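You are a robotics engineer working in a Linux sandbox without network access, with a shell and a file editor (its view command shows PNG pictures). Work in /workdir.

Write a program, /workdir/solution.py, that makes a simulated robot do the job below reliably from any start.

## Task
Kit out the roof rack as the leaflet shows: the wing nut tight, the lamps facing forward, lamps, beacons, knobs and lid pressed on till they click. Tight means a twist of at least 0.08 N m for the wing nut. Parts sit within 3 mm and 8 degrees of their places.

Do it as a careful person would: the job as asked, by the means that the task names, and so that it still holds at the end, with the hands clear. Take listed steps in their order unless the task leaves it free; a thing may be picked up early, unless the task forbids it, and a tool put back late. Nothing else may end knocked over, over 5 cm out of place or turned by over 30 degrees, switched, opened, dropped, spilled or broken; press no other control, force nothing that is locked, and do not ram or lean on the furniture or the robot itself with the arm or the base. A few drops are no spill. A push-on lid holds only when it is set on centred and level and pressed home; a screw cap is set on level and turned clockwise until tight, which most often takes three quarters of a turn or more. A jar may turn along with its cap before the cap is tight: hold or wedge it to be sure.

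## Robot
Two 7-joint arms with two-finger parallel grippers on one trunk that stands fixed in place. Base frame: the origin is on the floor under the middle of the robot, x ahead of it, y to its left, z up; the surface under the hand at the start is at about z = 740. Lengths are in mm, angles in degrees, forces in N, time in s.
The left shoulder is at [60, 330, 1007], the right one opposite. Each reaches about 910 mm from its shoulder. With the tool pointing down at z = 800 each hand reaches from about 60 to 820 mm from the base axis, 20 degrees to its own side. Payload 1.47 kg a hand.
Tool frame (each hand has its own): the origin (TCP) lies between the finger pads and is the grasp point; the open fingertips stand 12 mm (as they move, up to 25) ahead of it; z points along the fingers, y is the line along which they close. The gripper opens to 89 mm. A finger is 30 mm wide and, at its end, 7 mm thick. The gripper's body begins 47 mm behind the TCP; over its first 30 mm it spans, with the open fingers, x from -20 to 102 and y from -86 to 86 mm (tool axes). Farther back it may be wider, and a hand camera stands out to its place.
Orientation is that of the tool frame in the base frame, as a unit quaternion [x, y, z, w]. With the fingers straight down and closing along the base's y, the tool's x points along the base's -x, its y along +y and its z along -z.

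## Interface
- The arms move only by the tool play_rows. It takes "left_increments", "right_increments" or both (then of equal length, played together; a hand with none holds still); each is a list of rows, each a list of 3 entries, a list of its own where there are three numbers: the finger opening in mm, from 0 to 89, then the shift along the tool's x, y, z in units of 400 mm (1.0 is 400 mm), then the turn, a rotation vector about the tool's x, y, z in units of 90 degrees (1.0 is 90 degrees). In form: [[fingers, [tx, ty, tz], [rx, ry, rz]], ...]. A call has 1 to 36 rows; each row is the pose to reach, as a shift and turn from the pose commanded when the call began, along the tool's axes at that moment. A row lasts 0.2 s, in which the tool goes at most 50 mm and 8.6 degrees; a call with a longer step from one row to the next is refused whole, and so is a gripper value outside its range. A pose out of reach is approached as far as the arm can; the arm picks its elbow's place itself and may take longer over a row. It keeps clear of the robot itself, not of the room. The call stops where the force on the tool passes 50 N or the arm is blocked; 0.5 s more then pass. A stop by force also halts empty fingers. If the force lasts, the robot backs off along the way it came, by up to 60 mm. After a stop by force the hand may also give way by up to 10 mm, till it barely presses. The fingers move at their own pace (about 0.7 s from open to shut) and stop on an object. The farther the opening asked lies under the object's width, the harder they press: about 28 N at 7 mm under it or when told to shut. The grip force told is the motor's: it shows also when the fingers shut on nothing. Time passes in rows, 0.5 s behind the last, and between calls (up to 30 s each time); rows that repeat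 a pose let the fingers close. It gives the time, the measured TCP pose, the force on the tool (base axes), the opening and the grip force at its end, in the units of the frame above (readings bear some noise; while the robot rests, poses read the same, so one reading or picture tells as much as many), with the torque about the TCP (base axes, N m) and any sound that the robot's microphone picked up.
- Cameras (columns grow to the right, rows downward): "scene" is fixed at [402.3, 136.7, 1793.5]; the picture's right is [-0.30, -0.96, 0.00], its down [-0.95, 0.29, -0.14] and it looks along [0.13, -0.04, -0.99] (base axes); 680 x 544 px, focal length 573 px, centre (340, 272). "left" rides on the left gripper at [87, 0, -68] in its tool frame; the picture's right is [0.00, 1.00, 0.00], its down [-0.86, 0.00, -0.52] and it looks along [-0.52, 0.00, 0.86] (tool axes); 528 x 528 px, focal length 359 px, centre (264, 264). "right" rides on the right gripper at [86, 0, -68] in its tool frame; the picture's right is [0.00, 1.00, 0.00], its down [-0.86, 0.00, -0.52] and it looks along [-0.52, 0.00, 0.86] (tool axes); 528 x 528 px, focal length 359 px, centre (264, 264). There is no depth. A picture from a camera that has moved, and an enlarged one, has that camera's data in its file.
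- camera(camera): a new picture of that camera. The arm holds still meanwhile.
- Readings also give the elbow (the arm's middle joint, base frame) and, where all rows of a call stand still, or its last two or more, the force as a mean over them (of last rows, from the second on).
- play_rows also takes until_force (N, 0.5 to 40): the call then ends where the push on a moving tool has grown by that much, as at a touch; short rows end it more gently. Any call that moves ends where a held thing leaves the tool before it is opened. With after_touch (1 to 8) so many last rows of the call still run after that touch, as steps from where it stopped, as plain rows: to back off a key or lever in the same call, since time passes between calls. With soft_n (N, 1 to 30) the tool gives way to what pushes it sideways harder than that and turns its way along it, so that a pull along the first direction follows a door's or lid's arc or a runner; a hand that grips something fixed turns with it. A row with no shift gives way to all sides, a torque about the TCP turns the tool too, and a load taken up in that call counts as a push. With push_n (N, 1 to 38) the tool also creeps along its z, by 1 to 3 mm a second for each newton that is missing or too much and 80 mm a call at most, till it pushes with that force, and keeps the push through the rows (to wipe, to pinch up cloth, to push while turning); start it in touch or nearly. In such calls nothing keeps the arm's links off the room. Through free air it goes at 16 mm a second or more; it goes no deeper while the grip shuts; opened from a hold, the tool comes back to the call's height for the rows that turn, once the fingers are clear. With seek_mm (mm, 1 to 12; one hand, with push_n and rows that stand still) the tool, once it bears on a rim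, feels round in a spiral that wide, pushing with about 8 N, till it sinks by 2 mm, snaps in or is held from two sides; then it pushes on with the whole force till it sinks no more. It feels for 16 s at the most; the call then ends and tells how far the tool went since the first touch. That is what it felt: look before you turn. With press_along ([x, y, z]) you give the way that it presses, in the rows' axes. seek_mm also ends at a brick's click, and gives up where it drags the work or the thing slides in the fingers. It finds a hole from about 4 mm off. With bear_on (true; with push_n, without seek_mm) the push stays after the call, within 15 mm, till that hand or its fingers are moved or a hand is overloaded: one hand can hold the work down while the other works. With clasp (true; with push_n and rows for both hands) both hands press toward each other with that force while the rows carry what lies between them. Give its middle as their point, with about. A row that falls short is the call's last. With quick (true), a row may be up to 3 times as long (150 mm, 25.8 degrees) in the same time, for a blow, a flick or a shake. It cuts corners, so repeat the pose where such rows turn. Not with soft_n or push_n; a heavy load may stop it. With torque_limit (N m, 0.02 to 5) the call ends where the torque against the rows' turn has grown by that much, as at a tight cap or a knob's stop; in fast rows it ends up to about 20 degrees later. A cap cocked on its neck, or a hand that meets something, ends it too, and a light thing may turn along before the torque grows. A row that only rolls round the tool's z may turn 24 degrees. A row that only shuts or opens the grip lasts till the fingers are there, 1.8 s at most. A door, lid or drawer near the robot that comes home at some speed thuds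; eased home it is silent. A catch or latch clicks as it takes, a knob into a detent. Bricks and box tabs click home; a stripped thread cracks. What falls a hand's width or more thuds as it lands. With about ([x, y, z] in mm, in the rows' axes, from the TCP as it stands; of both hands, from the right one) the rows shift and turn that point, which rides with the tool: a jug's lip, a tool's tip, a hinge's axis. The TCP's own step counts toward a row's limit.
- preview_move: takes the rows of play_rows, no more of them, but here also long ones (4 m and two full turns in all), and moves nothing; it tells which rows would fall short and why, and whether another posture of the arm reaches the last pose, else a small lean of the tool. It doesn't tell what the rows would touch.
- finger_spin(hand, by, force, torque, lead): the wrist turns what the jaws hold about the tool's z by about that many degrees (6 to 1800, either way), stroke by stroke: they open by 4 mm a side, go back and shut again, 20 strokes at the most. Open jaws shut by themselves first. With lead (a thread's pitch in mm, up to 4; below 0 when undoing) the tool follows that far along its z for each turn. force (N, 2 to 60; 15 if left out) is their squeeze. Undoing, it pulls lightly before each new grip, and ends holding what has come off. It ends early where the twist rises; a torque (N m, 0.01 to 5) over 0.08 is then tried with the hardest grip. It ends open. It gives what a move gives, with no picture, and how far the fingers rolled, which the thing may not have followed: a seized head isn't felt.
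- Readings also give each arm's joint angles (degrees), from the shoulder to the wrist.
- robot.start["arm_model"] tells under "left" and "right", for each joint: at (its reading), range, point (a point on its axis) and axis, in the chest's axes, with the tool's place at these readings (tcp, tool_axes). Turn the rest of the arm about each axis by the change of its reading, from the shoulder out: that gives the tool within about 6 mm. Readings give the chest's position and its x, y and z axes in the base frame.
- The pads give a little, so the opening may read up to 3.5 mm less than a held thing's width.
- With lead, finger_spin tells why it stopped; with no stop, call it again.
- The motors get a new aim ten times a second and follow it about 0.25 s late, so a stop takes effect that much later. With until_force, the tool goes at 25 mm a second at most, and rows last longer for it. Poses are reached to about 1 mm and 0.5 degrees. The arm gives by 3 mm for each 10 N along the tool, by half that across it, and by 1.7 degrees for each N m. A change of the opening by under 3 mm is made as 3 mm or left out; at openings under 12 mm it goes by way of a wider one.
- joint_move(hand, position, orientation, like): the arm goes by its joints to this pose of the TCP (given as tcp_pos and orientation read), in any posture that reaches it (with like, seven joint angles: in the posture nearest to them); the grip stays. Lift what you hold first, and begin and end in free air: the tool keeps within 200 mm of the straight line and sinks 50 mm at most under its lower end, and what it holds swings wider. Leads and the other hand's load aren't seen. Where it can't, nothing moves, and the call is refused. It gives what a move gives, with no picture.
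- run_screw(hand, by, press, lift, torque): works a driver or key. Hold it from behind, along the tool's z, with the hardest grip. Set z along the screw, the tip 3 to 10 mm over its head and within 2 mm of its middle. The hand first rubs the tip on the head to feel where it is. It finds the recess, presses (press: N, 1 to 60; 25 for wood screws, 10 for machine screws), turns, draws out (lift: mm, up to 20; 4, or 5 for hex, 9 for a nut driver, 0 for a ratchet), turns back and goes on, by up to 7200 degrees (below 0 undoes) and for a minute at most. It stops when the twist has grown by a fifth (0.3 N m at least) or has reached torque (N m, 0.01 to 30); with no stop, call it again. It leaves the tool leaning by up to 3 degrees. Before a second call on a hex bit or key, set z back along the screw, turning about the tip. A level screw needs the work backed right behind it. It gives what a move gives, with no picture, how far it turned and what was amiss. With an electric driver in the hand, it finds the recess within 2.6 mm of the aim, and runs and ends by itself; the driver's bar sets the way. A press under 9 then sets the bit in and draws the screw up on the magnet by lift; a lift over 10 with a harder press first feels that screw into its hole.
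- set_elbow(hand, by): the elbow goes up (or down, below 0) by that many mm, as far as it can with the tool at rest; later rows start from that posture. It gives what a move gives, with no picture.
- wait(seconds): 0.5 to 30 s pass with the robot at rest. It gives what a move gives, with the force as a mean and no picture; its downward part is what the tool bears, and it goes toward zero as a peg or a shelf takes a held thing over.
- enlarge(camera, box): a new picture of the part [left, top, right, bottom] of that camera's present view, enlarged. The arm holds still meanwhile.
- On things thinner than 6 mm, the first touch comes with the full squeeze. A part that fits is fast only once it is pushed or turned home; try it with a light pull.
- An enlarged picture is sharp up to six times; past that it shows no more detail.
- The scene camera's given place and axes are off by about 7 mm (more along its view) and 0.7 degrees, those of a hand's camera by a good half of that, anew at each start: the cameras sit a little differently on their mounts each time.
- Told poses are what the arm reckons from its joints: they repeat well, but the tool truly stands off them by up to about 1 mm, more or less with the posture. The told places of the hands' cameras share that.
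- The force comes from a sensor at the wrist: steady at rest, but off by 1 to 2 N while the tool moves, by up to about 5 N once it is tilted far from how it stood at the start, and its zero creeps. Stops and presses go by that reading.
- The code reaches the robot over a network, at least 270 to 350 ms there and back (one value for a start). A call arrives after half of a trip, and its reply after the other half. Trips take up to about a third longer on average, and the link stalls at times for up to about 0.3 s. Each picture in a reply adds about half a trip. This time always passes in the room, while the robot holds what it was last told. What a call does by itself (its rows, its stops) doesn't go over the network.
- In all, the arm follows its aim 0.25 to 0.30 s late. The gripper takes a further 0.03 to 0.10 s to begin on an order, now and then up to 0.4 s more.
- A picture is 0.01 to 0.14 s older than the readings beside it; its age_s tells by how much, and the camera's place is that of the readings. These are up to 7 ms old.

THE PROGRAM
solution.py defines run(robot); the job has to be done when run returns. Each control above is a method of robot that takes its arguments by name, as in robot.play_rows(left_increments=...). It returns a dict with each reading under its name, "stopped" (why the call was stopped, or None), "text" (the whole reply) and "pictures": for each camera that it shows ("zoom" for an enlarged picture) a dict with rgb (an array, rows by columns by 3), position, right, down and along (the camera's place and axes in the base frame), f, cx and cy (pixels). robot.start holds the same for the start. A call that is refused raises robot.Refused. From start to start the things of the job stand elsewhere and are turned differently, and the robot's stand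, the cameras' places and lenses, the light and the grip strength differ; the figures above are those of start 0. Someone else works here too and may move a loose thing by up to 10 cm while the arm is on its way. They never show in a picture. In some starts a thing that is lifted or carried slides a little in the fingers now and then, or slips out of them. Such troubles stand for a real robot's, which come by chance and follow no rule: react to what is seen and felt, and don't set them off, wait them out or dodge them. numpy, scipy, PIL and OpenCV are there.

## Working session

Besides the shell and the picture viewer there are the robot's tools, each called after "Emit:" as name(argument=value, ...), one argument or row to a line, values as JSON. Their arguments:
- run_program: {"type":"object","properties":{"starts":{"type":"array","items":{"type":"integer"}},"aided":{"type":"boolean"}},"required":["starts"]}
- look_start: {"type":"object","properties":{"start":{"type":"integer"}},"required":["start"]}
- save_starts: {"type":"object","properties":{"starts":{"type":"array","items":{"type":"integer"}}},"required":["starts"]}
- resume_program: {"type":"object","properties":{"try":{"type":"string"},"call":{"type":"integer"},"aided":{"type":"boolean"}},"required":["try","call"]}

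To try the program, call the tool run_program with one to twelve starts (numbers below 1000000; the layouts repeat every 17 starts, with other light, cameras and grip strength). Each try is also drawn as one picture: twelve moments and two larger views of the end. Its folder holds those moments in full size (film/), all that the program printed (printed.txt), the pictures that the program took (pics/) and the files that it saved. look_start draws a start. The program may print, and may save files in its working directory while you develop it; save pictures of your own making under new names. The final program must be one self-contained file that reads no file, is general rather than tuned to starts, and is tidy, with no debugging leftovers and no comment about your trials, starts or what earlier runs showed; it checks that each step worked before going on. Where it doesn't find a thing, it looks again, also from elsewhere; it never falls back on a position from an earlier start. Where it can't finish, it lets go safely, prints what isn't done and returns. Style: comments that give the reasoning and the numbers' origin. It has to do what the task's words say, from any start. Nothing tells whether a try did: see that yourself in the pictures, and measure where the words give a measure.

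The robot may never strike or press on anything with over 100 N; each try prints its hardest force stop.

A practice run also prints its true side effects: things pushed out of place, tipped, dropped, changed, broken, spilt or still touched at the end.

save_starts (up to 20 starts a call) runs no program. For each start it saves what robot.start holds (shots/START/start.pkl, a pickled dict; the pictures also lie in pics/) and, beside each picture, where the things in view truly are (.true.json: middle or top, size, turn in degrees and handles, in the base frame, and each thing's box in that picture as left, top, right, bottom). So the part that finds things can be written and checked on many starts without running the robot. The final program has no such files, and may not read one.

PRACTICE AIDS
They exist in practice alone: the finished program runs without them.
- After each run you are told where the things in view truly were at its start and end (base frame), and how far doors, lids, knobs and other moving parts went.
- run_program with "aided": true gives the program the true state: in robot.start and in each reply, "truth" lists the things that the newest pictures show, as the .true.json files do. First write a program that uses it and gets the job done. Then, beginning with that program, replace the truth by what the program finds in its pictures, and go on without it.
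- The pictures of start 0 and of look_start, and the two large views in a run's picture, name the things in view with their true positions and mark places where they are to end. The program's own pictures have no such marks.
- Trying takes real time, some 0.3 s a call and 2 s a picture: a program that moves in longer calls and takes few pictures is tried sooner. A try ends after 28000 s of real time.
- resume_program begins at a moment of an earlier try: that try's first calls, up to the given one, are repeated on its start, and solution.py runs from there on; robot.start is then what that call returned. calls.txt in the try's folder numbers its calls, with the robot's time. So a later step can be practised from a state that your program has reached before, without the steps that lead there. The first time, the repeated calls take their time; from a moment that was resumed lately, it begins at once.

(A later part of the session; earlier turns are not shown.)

```bash
cd /workdir; ls; ls src dev; wc -l src/*; cat build.sh; cat src/a_geometry.py src/b_models.py
```

```text
build.sh
dev
pics
runs
shots
solution.py
src
start0
view
dev:
__pycache__
cal.pkl
cal.py
col.pkl
col.py
data.py
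det.py
ed.py
final.py
fingerfit.py
fitdev.py
he.py
kin.py
lib0.py
m.py
med-11.npy
med-21.npy
med-30.npy
med0.npy
mont.py
mosaic.py
ortho.py
partfit.py
pf2.py
rack.json
rackfit.py
rackposes.pkl
sol.py
st.py
st2.py
steps.py
t.py

src:
a_geometry.py
b_models.py
c_vision.py
d_scene.py
e_finder.py
  173 src/a_geometry.py
  179 src/b_models.py
  153 src/c_vision.py
  237 src/d_scene.py
  149 src/e_finder.py
  891 total
#!/bin/bash
cd /workdir; cat src/*.py > dev/sol.py; grep -v '# DEV$' dev/sol.py > dev/final.py
import collections
import itertools

import cv2
import numpy as np
from scipy import ndimage
from scipy.spatial import ConvexHull
from scipy.spatial.transform import Rotation

# ---------------------------------------------------------------------------------------------
# Poses: 4 x 4 matrices, lengths in mm, angles in degrees unless said otherwise.
# ---------------------------------------------------------------------------------------------

X, Y, Z = np.eye(3)


def unit(v):
    return v / np.linalg.norm(v, axis=-1, keepdims=True)


def pose(R=np.eye(3), p=(0, 0, 0)):
    T = np.eye(4)
    T[:3, :3], T[:3, 3] = R, p
    return T


def shift(x, y=None, z=None):
    return pose(p=x if y is None else (x, y, z))


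def turn(axis, degrees):
    return pose(Rotation.from_rotvec(unit(np.asarray(axis, float)) * degrees, degrees=True).as_matrix())


def nudge(step):
    """The pose of a small step: a shift in mm, then a rotation vector in degrees."""
    return pose(Rotation.from_rotvec(step[3:], degrees=True).as_matrix(), step[:3])


def inverse(T):
    return pose(T[:3, :3].T, -T[:3, :3].T @ T[:3, 3])


def moved(T, points):
    return points @ T[:3, :3].T + T[:3, 3]


def rotation_vector(T):
    return Rotation.from_matrix(T[..., :3, :3]).as_rotvec(degrees=True)


def angle_between(a, b):
    return np.degrees(np.arccos(np.clip(np.sum(unit(a) * unit(b), -1), -1, 1)))


def swing(a, b):
    """The shortest turn that takes direction a to direction b."""
    axis = np.cross(a, b)
    if np.linalg.norm(axis) < 1e-9:
        axis = np.cross(a, X if abs(unit(a)[0]) < 0.9 else Y)
    return turn(axis, angle_between(a, b))


def about(point, T):
    return shift(point) @ T @ shift(-np.asarray(point))


# ---------------------------------------------------------------------------------------------
# Shapes: unions of convex pieces, each given by its corners.
# ---------------------------------------------------------------------------------------------

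def box(xs, ys, zs):
    return np.array(list(itertools.product(xs, ys, zs)), float)


def circle(radius, z, at=(0, 0), n=32):
    a = np.arange(n) * 2 * np.pi / n
    return np.stack([at[0] + radius * np.cos(a), at[1] + radius * np.sin(a), np.full(n, z)], 1)


def lathe(profile, at=(0, 0), n=32):
    """A round piece from its (radius, height) profile."""
    return np.vstack([circle(r, z, at, n) for r, z in profile])


def rounded(length, width, radius, z, at=(0, 0)):
    """The outline of a rectangle with round corners."""
    a = np.radians([q * 90 + s for q in range(4) for s in (0, 22.5, 45, 67.5, 90)])
    sx, sy = np.repeat([1, -1, -1, 1], 5), np.repeat([1, 1, -1, -1], 5)
    return np.stack([at[0] + sx * (length / 2 - radius) + radius * np.cos(a),
                     at[1] + sy * (width / 2 - radius) + radius * np.sin(a), np.full(20, z)], 1)


def hull_planes(pieces):
    """The bounding planes of each piece, as rows of an outward normal and an offset."""
    equations = [ConvexHull(piece).equations for piece in pieces]
    return [e[np.unique(e.round(4), axis=0, return_index=True)[1]] for e in equations]


def hidden(planes, points, eye, margin):
    """Which points the pieces with these planes, grown by the margin, hide from the eye."""
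    result = np.zeros(len(points), bool)
    for e in planes:
        here, there = points @ e[:, :3].T + (e[:, 3] - margin), e[:, :3] @ eye + (e[:, 3] - margin)
        near = np.nonzero(~(here[:, there > 0] > 0).any(1))[0]
        here = here[near]
        cross = here / np.where(here == there, 1e-9, here - there)
        result[near] |= np.where(here > 0, cross, 0).max(1) < np.where(there > 0, cross, 1).min(1)
    return result


class Shape:
    """Convex pieces, plus closed level outlines on their faces (holes, hollows, colour borders).

    All edges are cut into samples. A sample shows in a picture where one of its two faces
    looks toward the camera and the other away, or where both show and meet at a sharp angle.
    """

    def __init__(self, pieces, outlines=(), spacing=1.5):
        self.pieces = pieces
        self.corners = np.vstack(pieces)
        self.planes = hull_planes(pieces)
        self.starts = np.cumsum([0] + [len(piece) for piece in pieces])
        self.centres = np.array([piece.mean(0) for piece in pieces])
        ends, faces, first = [], [], 0
        for piece in pieces:
            hull = ConvexHull(piece)
            normals = hull.equations[:, :3]
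            for f, k in zip(*np.nonzero(hull.neighbors > np.arange(len(normals))[:, None])):
                g = hull.neighbors[f, k]
                if normals[f] @ normals[g] < 0.9999:
                    ends.append(np.delete(hull.simplices[f], k) + first)
                    faces.append([normals[f], normals[g]])
            first += len(piece)
        solid = len(ends)
        for line, normal in outlines:
            for k in range(len(line)):
                ends.append([first + k, first + (k + 1) % len(line)])
                faces.append([normal, normal])
            first += len(line)
        nodes = np.vstack([self.corners] + [line for line, _ in outlines])
        ends, faces = np.array(ends), np.array(faces, float)
        span = nodes[ends[:, 1]] - nodes[ends[:, 0]]
        length = np.linalg.norm(span, axis=1)
        count = np.ceil(length / spacing).astype(int)
        edge = np.repeat(np.arange(len(ends)), count)
        share = np.concatenate([(np.arange(n) + 0.5) / n for n in count])
        points = nodes[ends[edge, 0]] + share[:, None] * span[edge]
        sharp = (np.sum(faces[:, 0] * faces[:, 1], 1) < np.cos(np.radians(28))) | (np.arange(len(ends)) >= solid)
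        # An edge that lies inside another piece, or flush with it, does not show.
        keep = (self.depth(points + 0.05 * unit(faces[edge].sum(1))) > 0) | (edge >= solid)
        edge = edge[keep]
        self.points, self.faces, self.sharp = points[keep], faces[edge], sharp[edge]
        self.along, self.weight = unit(span[edge]), (length / count / spacing)[edge]
        self.ends, self.share = ends[edge], share[keep]  # DEV
        self.middle = (self.corners.min(0) + self.corners.max(0)) / 2
        self.radius = np.linalg.norm(self.corners - self.middle, axis=1).max()

    def drop(self, unwanted):
        """Leaves out the samples of edges that the real thing does not have."""
        for name in 'points', 'faces', 'sharp', 'along', 'weight':
            setattr(self, name, getattr(self, name)[~unwanted])

    def depth(self, points):
        """Roughly how far the points lie outside the shape; below zero inside."""
        return np.min([(points @ e[:, :3].T + e[:, 3]).max(1) for e in self.planes], 0)

    def showing(self, eye):
        """The samples that show from the eye."""
        facing = np.einsum('nij,nj->ni', self.faces, unit(eye - self.points))
        rim = facing[:, 0] * facing[:, 1] < 0
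        index = np.nonzero(rim | (self.sharp & (facing.min(1) > 0.15)))[0]
        return index[~hidden(self.planes, self.points[index], eye, -0.08)]


# ---------------------------------------------------------------------------------------------
# The hand, in the tool frame. Sizes are measured from pictures of it.
# ---------------------------------------------------------------------------------------------

def fingertip(gap):
    """How far the fingertips stand ahead of the TCP: they swing on links 55 mm long."""
    return -29.9 + np.sqrt(55 ** 2 - (gap / 2 - 9) ** 2)


def finger_poses(gap):
    return [shift(0, side * gap / 2, fingertip(gap)) @ turn(Z, 90 - 90 * side) for side in (1, -1)]


def slab(width, top, tip, radius, ys):
    return np.vstack([rounded(width, tip - top, radius, y, (0, (top + tip) / 2))[:, [0, 2, 1]] for y in ys])


# Pad, plate and rib of one finger, from the middle of the pad's lower edge.
FINGER = Shape([slab(29.2, -38, -1.3, 2.7, (0.1, 2.1)), slab(31.8, -42, 0, 4, (2.1, 7)),
                slab(15.6, -45, -8.8, 4.6, (7, 14))], spacing=1)
FINGER.drop(FINGER.points[:, 2] < -30)

# The hand camera as the robot tells it: picture's right, down and along, and its place.
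MOUNT = shift(86.5, 0, -68) @ turn(Y, -31.16) @ turn(Z, 90)


def jaw_pieces(gap):
    """Both fingers and the links that carry them, as plain blocks."""
    half, tip = gap / 2, fingertip(gap)
    pivots = [(20, -76), (35, -91), (half + 11, tip - 46), (half + 26, tip - 61)]
    links = np.array([(x, y + 8 * np.cos(a), z + 8 * np.sin(a)) for x in (-19, 19) for y, z in pivots
                      for a in np.arange(8) * np.pi / 4])
    jaw = [box((-15, 15), (half, half + 7), (tip - 42, tip)),
           box((-8, 8), (half + 7, half + 14), (tip - 45, tip - 8)), links]
    return jaw + [piece * [1, -1, 1] for piece in jaw]


# The gripper's body and flange, the box on its back, the camera and its bracket.
BODY_PIECES = [np.vstack([box((-22, 22), (-52, 52), [-47]), box((-38, 38), (-53, 53), (-150, -185))]),
               box((-57, -30), (-18, 18), (-119, -82)),
               moved(shift(92, 0, -83) @ turn(Y, -31), box((-14, 14), (-14, 14), (-14, 14))),
               box((30, 100), (-14, 14), (-125, -90))]


# ---------------------------------------------------------------------------------------------
# The rack and what stands fixed round it, measured from pictures. The rack's frame lies in the
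# middle of its deck: x from the lamp bar to the beacon posts, y to the left of that.
# ---------------------------------------------------------------------------------------------

TABLE, BOARD = -30, -21


def pin(at, radius, foot, top):
    return lathe([(radius, foot), (radius, top - 0.7), (radius - 0.7, top)], at, 16)


def frame(at, length, width, height):
    """Four walls, 2.9 mm thick, round a hollow."""
    (x, y), a, b = at, length / 2, width / 2
    return ([box((x - a - 2.9, x + a + 2.9), (y + s * b, y + s * (b + 2.9)), (0, height)) for s in (1, -1)]
            + [box((x + s * a, x + s * (a + 2.9)), (y - b, y + b), (0, height)) for s in (1, -1)])


def rail(start, end):
    section = moved(swing(Z, np.subtract(end, start)), circle(2.2, 0, n=16))
    return np.vstack([section + start, section + end])


STUD, COOLER_FRAME, BIG_RING, SMALL_RING = (58, 27), (-32, 42), (-32, -18), (-32, -58)
LADDER_PINS, POSTS = [(17, -52), (89, -52)], [(118, 68), (118, -68)]
CAN_FRAMES, LAMP_PINS = [(-86, y) for y in (50, 0, -50)], [(-128, y) for y in (57, 19, -19, -57)]

RACK = Shape([pin(STUD, 2.9, 0, 41), box((-134.8, -121.3), (-81.7, 81.7), (0, 12.8)),
              lathe([(17.5, 0), (17.5, 9)], BIG_RING), lathe([(10.9, 0), (10.9, 9)], SMALL_RING),
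              rail((-120, 82, 11.3), (124, 82, 11.3)), rail((-120, -82, 11.3), (124, -82, 11.3)),
              rail((129.2, -72, 11.3), (129.2, 72, 11.3))]
             + [box((x - 5.9, x + 5.9), (y - 11.9, y + 11.9), (0, 7)) for x, y in LADDER_PINS]
             + [pin(at, 2.45, 7, 27) for at in LADDER_PINS]
             + [lathe([(6.8, 0), (6.8, 13)], at) for at in POSTS] + [pin(at, 2.3, 13, 19.3) for at in POSTS]
             + [pin(at, 2.45, 12.8, 20) for at in LAMP_PINS]
             + frame(COOLER_FRAME, 37.1, 55.2, 6.2)
             + [wall for at in CAN_FRAMES for wall in frame(at, 18.15, 36.25, 7)],
             [(circle(15, 9, BIG_RING), Z), (circle(8.4, 9, SMALL_RING), Z)], spacing=2.5)

# The deck, the ladders' two trestles and the five spare pins in the board.
DECK = box((-135, 133), (-85, 85), (BOARD, 0))
FIXTURES = ([box((x - 3.4, x + 3.4), (187, 303), (BOARD, BOARD + 10)) for x in (-45.3, -89)]
            + [pin(at, 2.5, BOARD, BOARD + 9) for at in
               [(-122, -130), (-122, -182), (-122, -232), (-122, -283), (120, 150)]])
BOARD_X, BOARD_Y, TABLE_FRONT, TABLE_SIDE = (-171.5, 157.5), (-304.5, 304.5), -211, 333

# The leaflet on its foot, from the middle of its lower edge. It leans back by 25 to 33 degrees
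# and is 420 mm wide; this block holds all of that.
LEAFLET = np.array([(x, y, z) for y in (-222, 222) for x, z in ((-3, 0), (140, 315), (200, 315), (200, 0))], float)


# ---------------------------------------------------------------------------------------------
# The loose parts, measured from pictures. Each stands on z = 0 as it will on the rack.
# ---------------------------------------------------------------------------------------------

class Kind:
    """A kind of part.

    pieces: (colour, corners), the colour that marks the part first; 'pale' is for
    small grey or white pieces, which show poorly in the shade. fold: in how many turns about
    its z it looks the same, 0 for any. rests: which of its directions can point up when it lies
    still. holds: (direction that the fingers close along, in degrees from its x, or None for any;
    the width there; the patch that the pads bear on, as ranges across and up). rock: by how many
    degrees it may lean when it is let go and still fall on its foot, about half its tipping angle."""

    def __init__(self, name, pieces, fold, rests, holds, rock=0, outlines=()):
        self.name, self.fold, self.rests, self.holds, self.rock = name, fold, rests, holds, rock
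        self.colours = [colour for colour, _ in pieces]
        self.shape = Shape([corners for _, corners in pieces], outlines, spacing=1.0)
        self.height = self.shape.corners[:, 2].max()


def block(length, width, foot, top, radius):
    """A block with all its edges rounded."""
    steps = [(1, 0), (0.3, 0.3), (0, 1)]
    levels = [(inset, foot + rise * radius) for inset, rise in steps] + [(i, top - r * radius) for i, r in steps]
    return np.vstack([rounded(length - 2 * inset * radius, width - 2 * inset * radius,
                              max(radius * (1 - inset), 0.2), z) for inset, z in levels])


def jerry_can(colour):
    handles = np.array([(x, y, z) for x, z in ((-16, 40), (-13.6, 46.7), (3.1, 46.7), (5.3, 40)) for y in (-6, 6)])
    can = Kind(colour + ' can', [(colour, block(35, 17, 0, 40.2, 2.5)), (colour, handles),
                                 ('pale', lathe([(4.1, 40.2), (4.1, 45.7)], (11.4, 0), 16))],
               1, [Z, Y, -Y, X, -X], [(90, 17, (-14, 14), (3, 37)), (0, 35, (-6, 6), (3, 37))], rock=8)
    # The three thin handles have no outline that a block could match.
    can.shape.drop((can.shape.points[:, 2] > 40.1) & (can.shape.points[:, 0] < 6))
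    return can


def lamp_head(profile):
    return moved(shift(0, 0, 21) @ turn(Y, 90), lathe(profile))


WING = np.array([(x, y, z) for x, z in ((5.8, 2.3), (14.9, 6.9), (15.9, 15.7), (9.2, 15.7), (5.1, 8.5))
                 for y in (-2, 2)])

WHEEL = Kind('wheel', [('black', lathe([(43, 0), (43, 30)], n=48)), ('pale', lathe([(24.6, 29), (24.6, 30.2)], n=48))],
             0, [Z], [(None, 84, (0, 0), (2, 29))], outlines=[(circle(r, 30.3), Z) for r in (7.2, 3.3)])
NUT = Kind('wing nut', [('yellow', lathe([(7, 0), (7, 8.6)])), ('yellow', WING), ('yellow', WING * [-1, 1, 1])],
           2, [Z, Y, -Z], [(90, 14, (0, 0), (1, 8.5)), (0, 31.8, (0, 0), (11, 15.7))], rock=22,
           outlines=[(circle(4.1, 0), -Z), (circle(3.3, 8.6), Z)])
LADDER = Kind('sand ladder', [('orange', box((-52, 52), (-14.8, 14.8), (0, 6)))],
              2, [Z], [(90, 30, (-12, 12), (0.5, 6))], outlines=[(circle(3.3, 6, (x, 0), 16), Z) for x in (-36, 36)])
KNOB = Kind('knob', [('black', lathe([(7, 0), (7, 12.3)]))],
            0, [Z, -Z, X], [(None, 14, (0, 0), (0.5, 12))], rock=25, outlines=[(circle(3.6, 0), -Z)])
BEACON = Kind('beacon', [('orange', lathe([(7.5, 9), (7.5, 17), (6, 21), (2.5, 22)])), ('black', lathe([(8, 0), (8, 9)]))],
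              0, [Z, X], [(None, 15.5, (0, 0), (1, 17))], rock=18)
COOLER = Kind('cooler', [('teal', np.vstack([rounded(54, 36, 4, z) for z in (1, 26)]))],
              2, [Z, -Z, X, Y], [(90, 36, (-22, 22), (3, 26)), (0, 54, (-13, 13), (3, 26))], rock=15,
              outlines=[(rounded(47.8, 29.8, 0.3, 26), Z)])
LID = Kind('lid', [('white', np.vstack([rounded(55, 37, 2.7, z) for z in (6, 11.2)])),
                   ('pale', box((-23.5, 23.5), (-14.5, 14.5), (0, 6)))],
           2, [Z, -Z], [(90, 37, (-22, 22), (6.5, 11)), (0, 55, (-13, 13), (6.5, 11))])
EXTINGUISHER = Kind('extinguisher', [('red', lathe([(7.6, 25.3), (7.6, 31.5), (2.7, 38)])),
                                     ('red', lathe([(7.6, 0.5), (7.6, 14.3)])),
                                     ('pale', lathe([(7.6, 14.3), (7.6, 25.3)])),
                                     ('pale', lathe([(2.6, 38), (2.6, 42.8)], n=16)),
                                     ('black', box((-3, 7), (-1.5, 1.5), (42.8, 45.2)))],
                    1, [Z, X, -X, Y, -Y], [(None, 15, (0, 0), (2, 31))], rock=7)
BOTTLE = Kind('gas bottle', [('yellow', lathe([(14, 0.5), (14, 30.7), (11, 37.5), (7, 40)])),
                             ('yellow', lathe([(8, 40), (8, 47)]))],
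              0, [Z, X], [(None, 27.5, (0, 0), (2, 30))], rock=14, outlines=[(circle(5.4, 47), Z)])
CANS = [jerry_can(colour) for colour in ('red', 'green', 'blue')]
# The lamp's lens looks along its -x.
LAMP = Kind('lamp', [('black', lamp_head([(11.1, -7.7), (10, 4), (5, 8.1)])), ('black', lathe([(6, 0), (6, 10.1)])),
                     ('pale', lamp_head([(9.5, -7.9), (9.5, -7.5)]))],
            1, [X, Z, -X, Y, -Y], [(90, 21.5, (-7.5, 4), (21, 21)), (0, 16, (-4, 4), (17, 25))], rock=6)

# What the kit holds, the big and plainly coloured things first: that is the order of searching.
KIT = ([WHEEL, COOLER, LID, LADDER, LADDER] + CANS
       + [BOTTLE, EXTINGUISHER, BEACON, BEACON, NUT] + [LAMP] * 4 + [KNOB] * 2)
```

```bash
cd /workdir; cat src/c_vision.py src/d_scene.py
```

```text
# ---------------------------------------------------------------------------------------------
# Pictures, and fitting shapes to their edges.
# ---------------------------------------------------------------------------------------------

class Lens:
    """What has been learnt about one hand's camera: its true place on the hand, and its grey."""

    def __init__(self):
        self.mount, self.grey = MOUNT, np.full(3, 110.0)


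class View:
    """One picture of a hand camera."""

    def __init__(self, picture, lens, gap):
        axes = Rotation.from_matrix(np.array([picture[k] for k in ('right', 'down', 'along')]).T)
        self.tool = pose(axes.as_matrix(), picture['position']) @ inverse(MOUNT)
        self.rgb, self.lens, self.gap = picture['rgb'], lens, gap
        self.f, self.centre = picture['f'], np.array([picture['cx'], picture['cy']])
        self.size = np.array(self.rgb.shape[1::-1])
        self.smooth = cv2.GaussianBlur(self.rgb.astype('f4'), (0, 0), 0.6)
        self.jaws = hull_planes(jaw_pieces(gap))
        self.scores = None

    @property
    def pose(self):
        return self.tool @ self.lens.mount

    def project(self, points):
        """Pixels of points that are given in the camera's frame."""
        return self.centre + self.f * points[..., :2] / np.maximum(points[..., 2:], 1)

    def pixels(self, points):
        return self.project(moved(inverse(self.pose), points))

    def behind_jaws(self, points):
        """Which points, given in the camera's frame, the fingers hide."""
        return hidden(self.jaws, moved(self.lens.mount, points), self.lens.mount[:3, 3], 1.0)

    def edges(self, shape, T, reach, veiled):
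        """Searches across each edge sample of a shape, posed in the camera's frame, for the
        three strongest edges within reach (mm). An edge counts in full from a contrast of
        5 % a pixel on, so that a hard shadow cannot outweigh the faint edge of a dark thing."""
        index = shape.showing(inverse(T)[:3, 3])
        points = moved(T, shape.points[index])
        scale = self.f / np.maximum(points[:, 2], 1)
        uv = self.project(points)
        tangent = self.project(moved(T, shape.points[index] + shape.along[index])) - uv
        keep = (uv > 3).all(1) & (uv < self.size - 3).all(1) & (np.linalg.norm(tangent, axis=1) > 0.3 * scale)
        keep[keep] = ~veiled(points[keep])
        if not keep.any():
            return None
        index, uv, scale, tangent = index[keep], uv[keep], scale[keep], unit(tangent[keep])
        normal = tangent[:, ::-1] * [1, -1]
        span = reach * np.median(scale) + 2
        step = max(0.5, span / 24)
        across = np.arange(-np.ceil(span / step), np.ceil(span / step) + 1) * step
        profile = 0
        for along in -1.5, -0.5, 0.5, 1.5:
            at = (uv + along * max(1, step) * tangent - 0.5)[:, None] + across[:, None] * normal[:, None]
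            profile = profile + cv2.remap(self.smooth, at.astype('f4'), None, cv2.INTER_LINEAR,
                                          borderMode=cv2.BORDER_REPLICATE) / 4
        slope = np.linalg.norm(ndimage.gaussian_filter1d(profile, 1.3, 1, 1, mode='nearest'), axis=2)
        light = ndimage.uniform_filter1d(profile.mean(2), 9, 1, mode='nearest')[:, 1:-1]
        a, b, c = slope[:, :-2], slope[:, 1:-1], slope[:, 2:]
        contrast = np.where((b > a) & (b >= c), b / (light + 20), 0)
        peak = across[1:-1] + step / 2 * (a - c) / np.minimum(a - 2 * b + c, -1e-6)
        best = np.argsort(-contrast, 1)[:, :3]
        contrast = np.take_along_axis(contrast, best, 1)
        return dict(index=index, uv=uv, normal=normal / scale[:, None], scale=scale,
                    offset=np.take_along_axis(peak, best, 1) / scale[:, None],
                    strength=np.minimum(contrast / 0.05, 1) * (contrast > 0.008), weight=shape.weight[index])


def fit_edges(sights, place, spread, reaches, slide=False):
    """Finds the numbers x for which shapes, posed by place(x), lie on the edges in their pictures.

    A sight is (view, shape, veiled), and place(x) gives each shape's pose in its camera's frame.
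    spread says how far each number is likely to lie from zero; reaches, how far to search in
    each round (mm). With slide, the first round begins with the best of a grid of the first
    three numbers. Returns x, the edge samples found and those sought, a sum for each sight."""
    x, prior = np.zeros(len(spread)), 1 / np.square(spread)
    for reach in reaches:
        poses = place(x)
        nudged = [place(x + 0.02 * e) for e in np.eye(len(x))]
        rows = []
        for k, (view, shape, veiled) in enumerate(sights):
            found = view.edges(shape, poses[k], reach, veiled)
            if found is not None:
                stack = np.array([T[k] for T in nudged])
                points = shape.points[found['index']] @ stack[:, :3, :3].transpose(0, 2, 1) + stack[:, None, :3, 3]
                rate = np.sum((view.project(points) - found['uv']) * found['normal'], 2).T / 0.02
                rows.append([rate, found['offset'], found['strength'], found['weight'], found['scale'],
                             np.full(len(rate), k)])
        if not rows:
            return x, np.zeros(len(sights)), np.zeros(len(sights))
        rate, offset, strength, weight, scale, owner = map(np.concatenate, zip(*rows))
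        blur = 0.7 / scale[:, None]

        def match(change, width):
            trust = strength * np.exp(-0.5 * np.square((offset - (rate @ change)[:, None]) / np.maximum(width, blur)))
            pick = np.arange(len(trust)), trust.argmax(1)
            return offset[pick], trust[pick] * weight

        change, widest = np.zeros(len(x)), reach / 1.5
        if slide:
            steps = np.linspace(-reach, reach, 9) * 0.85
            grid = np.pad(list(itertools.product(steps, steps, steps[::2])), ((0, 0), (0, len(x) - 3)))
            change = max(grid, key=lambda g: match(g, reach / 7)[1].sum())
            widest, slide = reach / 5, False
        for width in np.geomspace(widest, widest / 2.5, 5):
            target, trust = match(change, width)
            # Neighbouring samples err alike, so each is taken to be good to 0.4 mm plus its blur.
            firm = rate.T * trust / (0.4 ** 2 + blur[:, 0] ** 2)
            change = np.linalg.solve(firm @ rate + np.diag(prior), firm @ target - prior * x)
        x = x + change
    return x, np.bincount(owner, match(change, widest / 2)[1], len(sights)), np.bincount(owner, weight, len(sights))


def finger_sights(views):
    sights = [(view, FINGER, lambda points: np.zeros(len(points), bool)) for view in views for _ in range(2)]
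    return sights, [T for view in views for T in finger_poses(view.gap)]


def find_fingers(views):
    """A first place of the camera on the hand, from the fingers in its pictures.
    The task puts the camera's error at about 4 mm and 0.4 degrees."""
    sights, fingers = finger_sights(views)
    x, _, _ = fit_edges(sights, lambda x: [inverse(MOUNT @ nudge(x)) @ T for T in fingers],
                        [4] * 3 + [0.3] * 3, (8, 1.5, 0.8), slide=True)
    return MOUNT @ nudge(x)


def calibrate(views, rack_views, rack):
    """Fits the camera's place on the hand and the rack's pose together. The fingers fix where the
    camera sits; the rack, seen from several sides, fixes which way it looks. Each picture may be
    off by the arm's own error of about 0.5 mm. Returns both and the share of the rack's edges found."""
    sights, fingers = finger_sights(views)
    sights += [(view, RACK, view.behind_jaws) for view in rack_views]
    first = views[0].lens.mount

    def place(x):
        to_camera = inverse(first @ nudge(x[6:12]))
        return ([to_camera @ T for T in fingers]
                + [to_camera @ inverse(view.tool @ nudge(error)) @ rack @ nudge(x[:6])
                   for view, error in zip(rack_views, x[12:].reshape(-1, 6))])

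    spread = [9, 9, 9, 0.3, 0.3, 3] + [3] * 3 + [0.5] * 3 + ([0.4] * 3 + [0.08] * 3) * len(rack_views)
    x, found, sought = fit_edges(sights, place, spread, (2, 1.2, 0.8, 0.6))
    n = len(fingers)
    return first @ nudge(x[6:12]), rack @ nudge(x[:6]), found[n:].sum() / max(sought[n:].sum(), 1)


# ---------------------------------------------------------------------------------------------
# The scene: where the rack, the leaflet and the parts are, and how high everything stands.
# ---------------------------------------------------------------------------------------------

LOG = []  # DEV
class Part:
    def __init__(self, kind):
        self.kind = kind
        self.pose = None     # None while it is not known, or in a hand
        self.place = None    # its pose in the rack's frame, once it has been put there

    @property
    def middle(self):
        return moved(self.pose, self.kind.shape.middle)

    def pieces(self):
        return [moved(self.pose, piece) for piece in self.kind.shape.pieces]


class Relief:
    """The height of the topmost surface over each square millimetre round the rack."""
    HALF = 640

    def __init__(self, centre, heights):
        self.centre, self.heights = centre, heights

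    def copy(self):
        return Relief(self.centre, self.heights.copy())

    def cells(self, points):
        return np.clip((points[..., :2] - self.centre + self.HALF + 0.5).astype(np.int32), 0, 2 * self.HALF - 1)

    def at(self, points):
        cells = self.cells(points)
        return self.heights[cells[..., 0], cells[..., 1]]

    def add(self, pieces):
        for piece, planes in zip(pieces, hull_planes(pieces)):
            cells = self.cells(piece)
            low, high = cells.min(0), cells.max(0) + 1
            inside = np.zeros(high - low, 'u1')
            cv2.fillConvexPoly(inside, cv2.convexHull(np.ascontiguousarray((cells - low)[:, ::-1])), 1)
            xy = np.argwhere(inside) + low
            roofs = planes[planes[:, 2] > 0.3]
            tops = -((xy + self.centre - self.HALF) @ roofs[:, :2].T + roofs[:, 3]) / roofs[:, 2]
            top = tops.min(1, initial=piece[:, 2].max())
            self.heights[tuple(xy.T)] = np.maximum(self.heights[tuple(xy.T)], top)
        return self

    def widened(self, radius):
        return Relief(self.centre, cv2.dilate(self.heights, disc(radius)))


def disc(radius):
    n = int(np.ceil(radius))
    return (np.hypot(*np.mgrid[-n:n + 1, -n:n + 1]) <= radius + 0.3).astype('u1')


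def colour_scores(rgb):
    """For each colour of the kit, how surely each pixel has it, from -1 to 1.

    rgb is taken relative to the deck's grey. In the log ratios red/green (a) and green/blue (b),
    board and table lie on the line from grey to (0.35, 0.7), in light and shade alike; the
    borders run midway between that line and the colours measured on the parts."""
    red, light, blue = np.moveaxis(np.log(rgb), -1, 0)
    a, b = red - light, light - blue
    tint, least = np.hypot(a, b), np.minimum
    margins = dict(red=least(a - 0.6, 0.55 * a - b),
                   orange=least(a - 0.5, b - 0.5 * a),
                   yellow=least(b - 0.6 - 0.5 * a, 0.65 - a),
                   green=least(-0.05 - a, b + 0.75 * a),
                   teal=least(-0.25 - a, least(-0.75 * a - b, b - 0.47 * a)),
                   blue=least(-0.2 - b, 0.47 * a - b),
                   black=least(-0.5 - light, np.maximum(0.3 - tint, least(-1.7 - light, 0.55 - tint))),
                   white=least(light + 0.3, 0.22 - tint))
    return {name: np.clip(margin / 0.1, -1, 1).astype('f4') for name, margin in margins.items()}, light


def paint(canvas, outlines, value=1):
    """Fills the convex outline round each set of pixels."""
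    for uv in outlines:
        corners = np.clip((uv - 0.5) * 16, -2e5, 2e5).astype(np.int32)
        cv2.fillConvexPoly(canvas, cv2.convexHull(corners), value, shift=4)
    return canvas


def cover(view, pieces, grow=0):
    """The pixels that convex pieces, given in the base frame, take up in a picture."""
    outlines = []
    for piece in pieces:
        points = moved(inverse(view.pose), piece)
        front, back = points[points[:, 2] > 15], points[points[:, 2] <= 15]
        cuts = [a + (b - a) * (a[2] - 15) / (a[2] - b[2]) for a in front for b in back]
        if len(front):
            outlines.append(view.project(np.vstack([front] + cuts)))
    return cv2.dilate(paint(np.zeros(view.rgb.shape[:2], 'u1'), outlines), disc(grow)) > 0


def plan_view(views, maps, frame, xs, ys, height):
    """Lays the pictures' maps flat on a level plane: their sum there, and how many saw each point."""
    points = moved(frame, np.stack(np.broadcast_arrays(xs[:, None], ys[None], height), -1))
    total, count = 0, 0
    for view, values in zip(views, maps):
        at = (view.pixels(points) - 0.5).astype('f4')
        seen = cv2.remap(values, at, None, cv2.INTER_LINEAR, borderValue=np.nan)
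        total, count = total + np.nan_to_num(seen), count + ~np.isnan(seen)
    return total, count


def greyness(view):
    """1 where a picture is grey and -1 where it is wooden. The log ratio of red to blue is 0 to 0.25
    for grey, with the cameras' colour casts, and 0.6 to 1 for the wood."""
    grey = np.clip((0.42 - np.log((view.smooth[..., 0] + 4) / (view.smooth[..., 2] + 4))) / 0.15, -1, 1)
    return np.where(cover(view, [moved(view.tool, piece) for piece in jaw_pieces(view.gap)], 25), np.nan, grey)


def find_grey_on_wood(views, frame, xs, ys, height, pattern, yaws):
    """Where a pattern of grey (1) and wooden (-1) areas fits best: its pose, and the fit up to 1."""
    total, count = plan_view(views, [greyness(view) for view in views], frame, xs, ys, height)
    grey = (total / np.maximum(count, 1)).astype('f4')
    offsets = np.arange(-80, 81) * (xs[1] - xs[0])
    best = -1, None
    for yaw in yaws:
        local = moved(turn(Z, -yaw), np.stack(np.broadcast_arrays(offsets[:, None], offsets[None], 0), -1))
        signs = pattern(local[..., 0], local[..., 1])
        kernel = np.where(signs > 0, 0.5 / np.sum(signs > 0), 0) - np.where(signs < 0, 0.5 / np.sum(signs < 0), 0)
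        fit = cv2.filter2D(grey, -1, kernel.astype('f4'), borderType=cv2.BORDER_CONSTANT)
        i, j = np.unravel_index(fit.argmax(), fit.shape)
        if fit[i, j] > best[0]:
            best = fit[i, j], frame @ shift(xs[i], ys[j], height) @ turn(Z, yaw)
    return best[1], best[0]


def find_rack(views, table):
    """The rack is a grey oblong with the wooden board all round it. Returns its pose or None."""
    def pattern(x, y):
        beyond = np.maximum(np.abs(x) - 135, np.abs(y) - 85)
        return 1 * (beyond < 0) * (beyond > -30) - 1 * (beyond > 6) * (beyond < 36)

    rack, fit = find_grey_on_wood(views, np.eye(4), np.arange(250, 1000, 3.), np.arange(-450, 450, 3.),
                                  table - TABLE, pattern, np.arange(-30, 31, 3))
    return rack if fit > 0.5 else None


def find_leaflet(views, rack):
    """The leaflet's white lower edge meets the brown table behind the board."""
    def pattern(x, y):
        sheet = (x > 0) * (x < 14) * (np.abs(y) < 208)
        return 1 * sheet - 1 * (x > -14) * (x < 10) * (np.abs(y) < 236) * ((x < 0) | (np.abs(y) > 214))

    leaflet, fit = find_grey_on_wood(views, rack, np.arange(150, 320, 3.), np.arange(-330, 330, 3.), TABLE,
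                                     pattern, np.arange(-10, 11))
    if fit < 0.3:
        return None
    # Its ends show better higher up, in the plane of the sheet.
    ys = np.arange(-330, 330, 3.)
    total, count = plan_view(views, [greyness(view) for view in views], leaflet @ turn(Y, -61), np.arange(5, 90, 5.), ys, 0)
    grey = np.convolve(total.sum(0) / np.maximum(count.sum(0), 1), np.repeat([-1, 1, 0, 1, -1], [6, 6, 127, 6, 6]), 'same')
    return leaflet @ shift(0, ys[grey.argmax()], 0)


class Scene:
    def __init__(self, rack, leaflet):
        self.rack = rack
        self.table = rack[2, 3] + TABLE
        self.leaflet = [] if leaflet is None else [moved(leaflet, LEAFLET)]
        self.parts = [Part(kind) for kind in KIT]
        self.ground = Relief(rack[:2, 3], np.full((2 * Relief.HALF,) * 2, self.table, 'f4'))
        self.ground.add(self.on_rack([box(BOARD_X, BOARD_Y, (TABLE, BOARD)), DECK] + FIXTURES[:2]))
        self.fixed = self.ground.copy().add(self.on_rack(RACK.pieces + FIXTURES) + self.leaflet)

    def on_rack(self, pieces):
        return [moved(self.rack, piece) for piece in pieces]

    def others(self, part):
        return [other for other in self.parts if other is not part and other.pose is not None]

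    def relief(self, without=None):
        return self.fixed.copy().add([piece for other in self.others(without) for piece in other.pieces()])

    def colours(self, view):
        """The colour scores of a picture, with 0 where the background could pass for a part
        and nan where the fingers or the leaflet's drawings are."""
        if view.scores is None:
            scores, light = colour_scores((view.smooth + 4) / (view.lens.grey + 4))
            edge = (TABLE_SIDE - 4, TABLE_SIDE + 4)
            # The floor, the gaps beside the table and the rack's sides and fittings are dark.
            deck = cover(view, self.on_rack([DECK[DECK[:, 2] == 0]]))
            dark = cover(view, self.on_rack([box((-900, TABLE_FRONT + 2), (-900, 900), [TABLE])] + RACK.pieces
                                            + [box((-300, 600), s * np.array(edge), [TABLE]) for s in (1, -1)]), 2)
            dark |= cover(view, self.on_rack([DECK]), 3) & ~deck
            # On the deck and the next tables, shadows are grey and the lid hardly stands out.
            pale = deck | cover(view, self.on_rack([box((-900, 900), (s * edge[0], s * 900), [TABLE]) for s in (1, -1)]))
            scores['black'] = np.minimum(scores['black'], np.where(pale, (-1.2 - light).clip(0) * 4, 1) * ~dark)
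            scores['white'] = np.minimum(scores['white'], np.where(dark | pale, (light - 0.4).clip(0) * 8, 1))
            blind = cover(view, [moved(view.tool, p) for p in jaw_pieces(view.gap)] + self.leaflet, 3)
            view.scores = {name: np.where(blind, np.nan, score).astype('f4') for name, score in scores.items()}
        return view.scores

    def unclaimed(self, view, part):
        """The scores of a part's colours, with nan where a known other part shows."""
        taken = cover(view, [piece for other in self.others(part) for piece in other.pieces()
                             if other.place is None or part.place is None], 2)
        scores = dict(self.colours(view))
        scores['pale'] = scores['white'].clip(0) - 0.5 * scores[part.kind.colours[0]].clip(0)
        return {name: np.where(taken, np.nan, scores[name]) for name in set(part.kind.colours)}

    def veil(self, view, part):
        """A test of which points, in the camera's frame, the fingers or other parts hide."""
        planes = hull_planes([piece for other in self.others(part) for piece in other.pieces()])
        return lambda points: view.behind_jaws(points) | hidden(planes, moved(view.pose, points), view.pose[:3, 3], -0.3)

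    def search(self, part, views):
        """Looks for a part all over the table. Returns whether it was found."""
        kind = part.kind
        xs, ys = np.arange(TABLE_FRONT - 10, 330, 2.), np.arange(-440, 440, 2.)
        maps = [self.unclaimed(view, part)[kind.colours[0]].clip(0) for view in views]
        heat = 0
        for height in TABLE + 10, BOARD + 14, 10:
            total, count = plan_view(views, maps, self.rack, xs, ys, height)
            heat = np.maximum(heat, cv2.GaussianBlur(total / (count + 0.5), (0, 0), kind.shape.radius / 4))
        best = None
        for _ in range(4):
            i, j = np.unravel_index(heat.argmax(), heat.shape)
            if heat[i, j] < 0.05:
                break
            heat[np.hypot((xs - xs[i])[:, None], ys - ys[j]) < kind.shape.radius + 12] = 0
            found = Finder(self, part, views, moved(self.rack, np.array([xs[i], ys[j], BOARD + 10]))).best()
            if found: LOG.append((kind.name,found))  # DEV
            if found and (best is None or found.colour > best.colour):
                best = found
            if best and best.colour > SURE:
                break
        part.pose = best.pose if best and best.colour > LIKELY else None
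        return part.pose is not None
```

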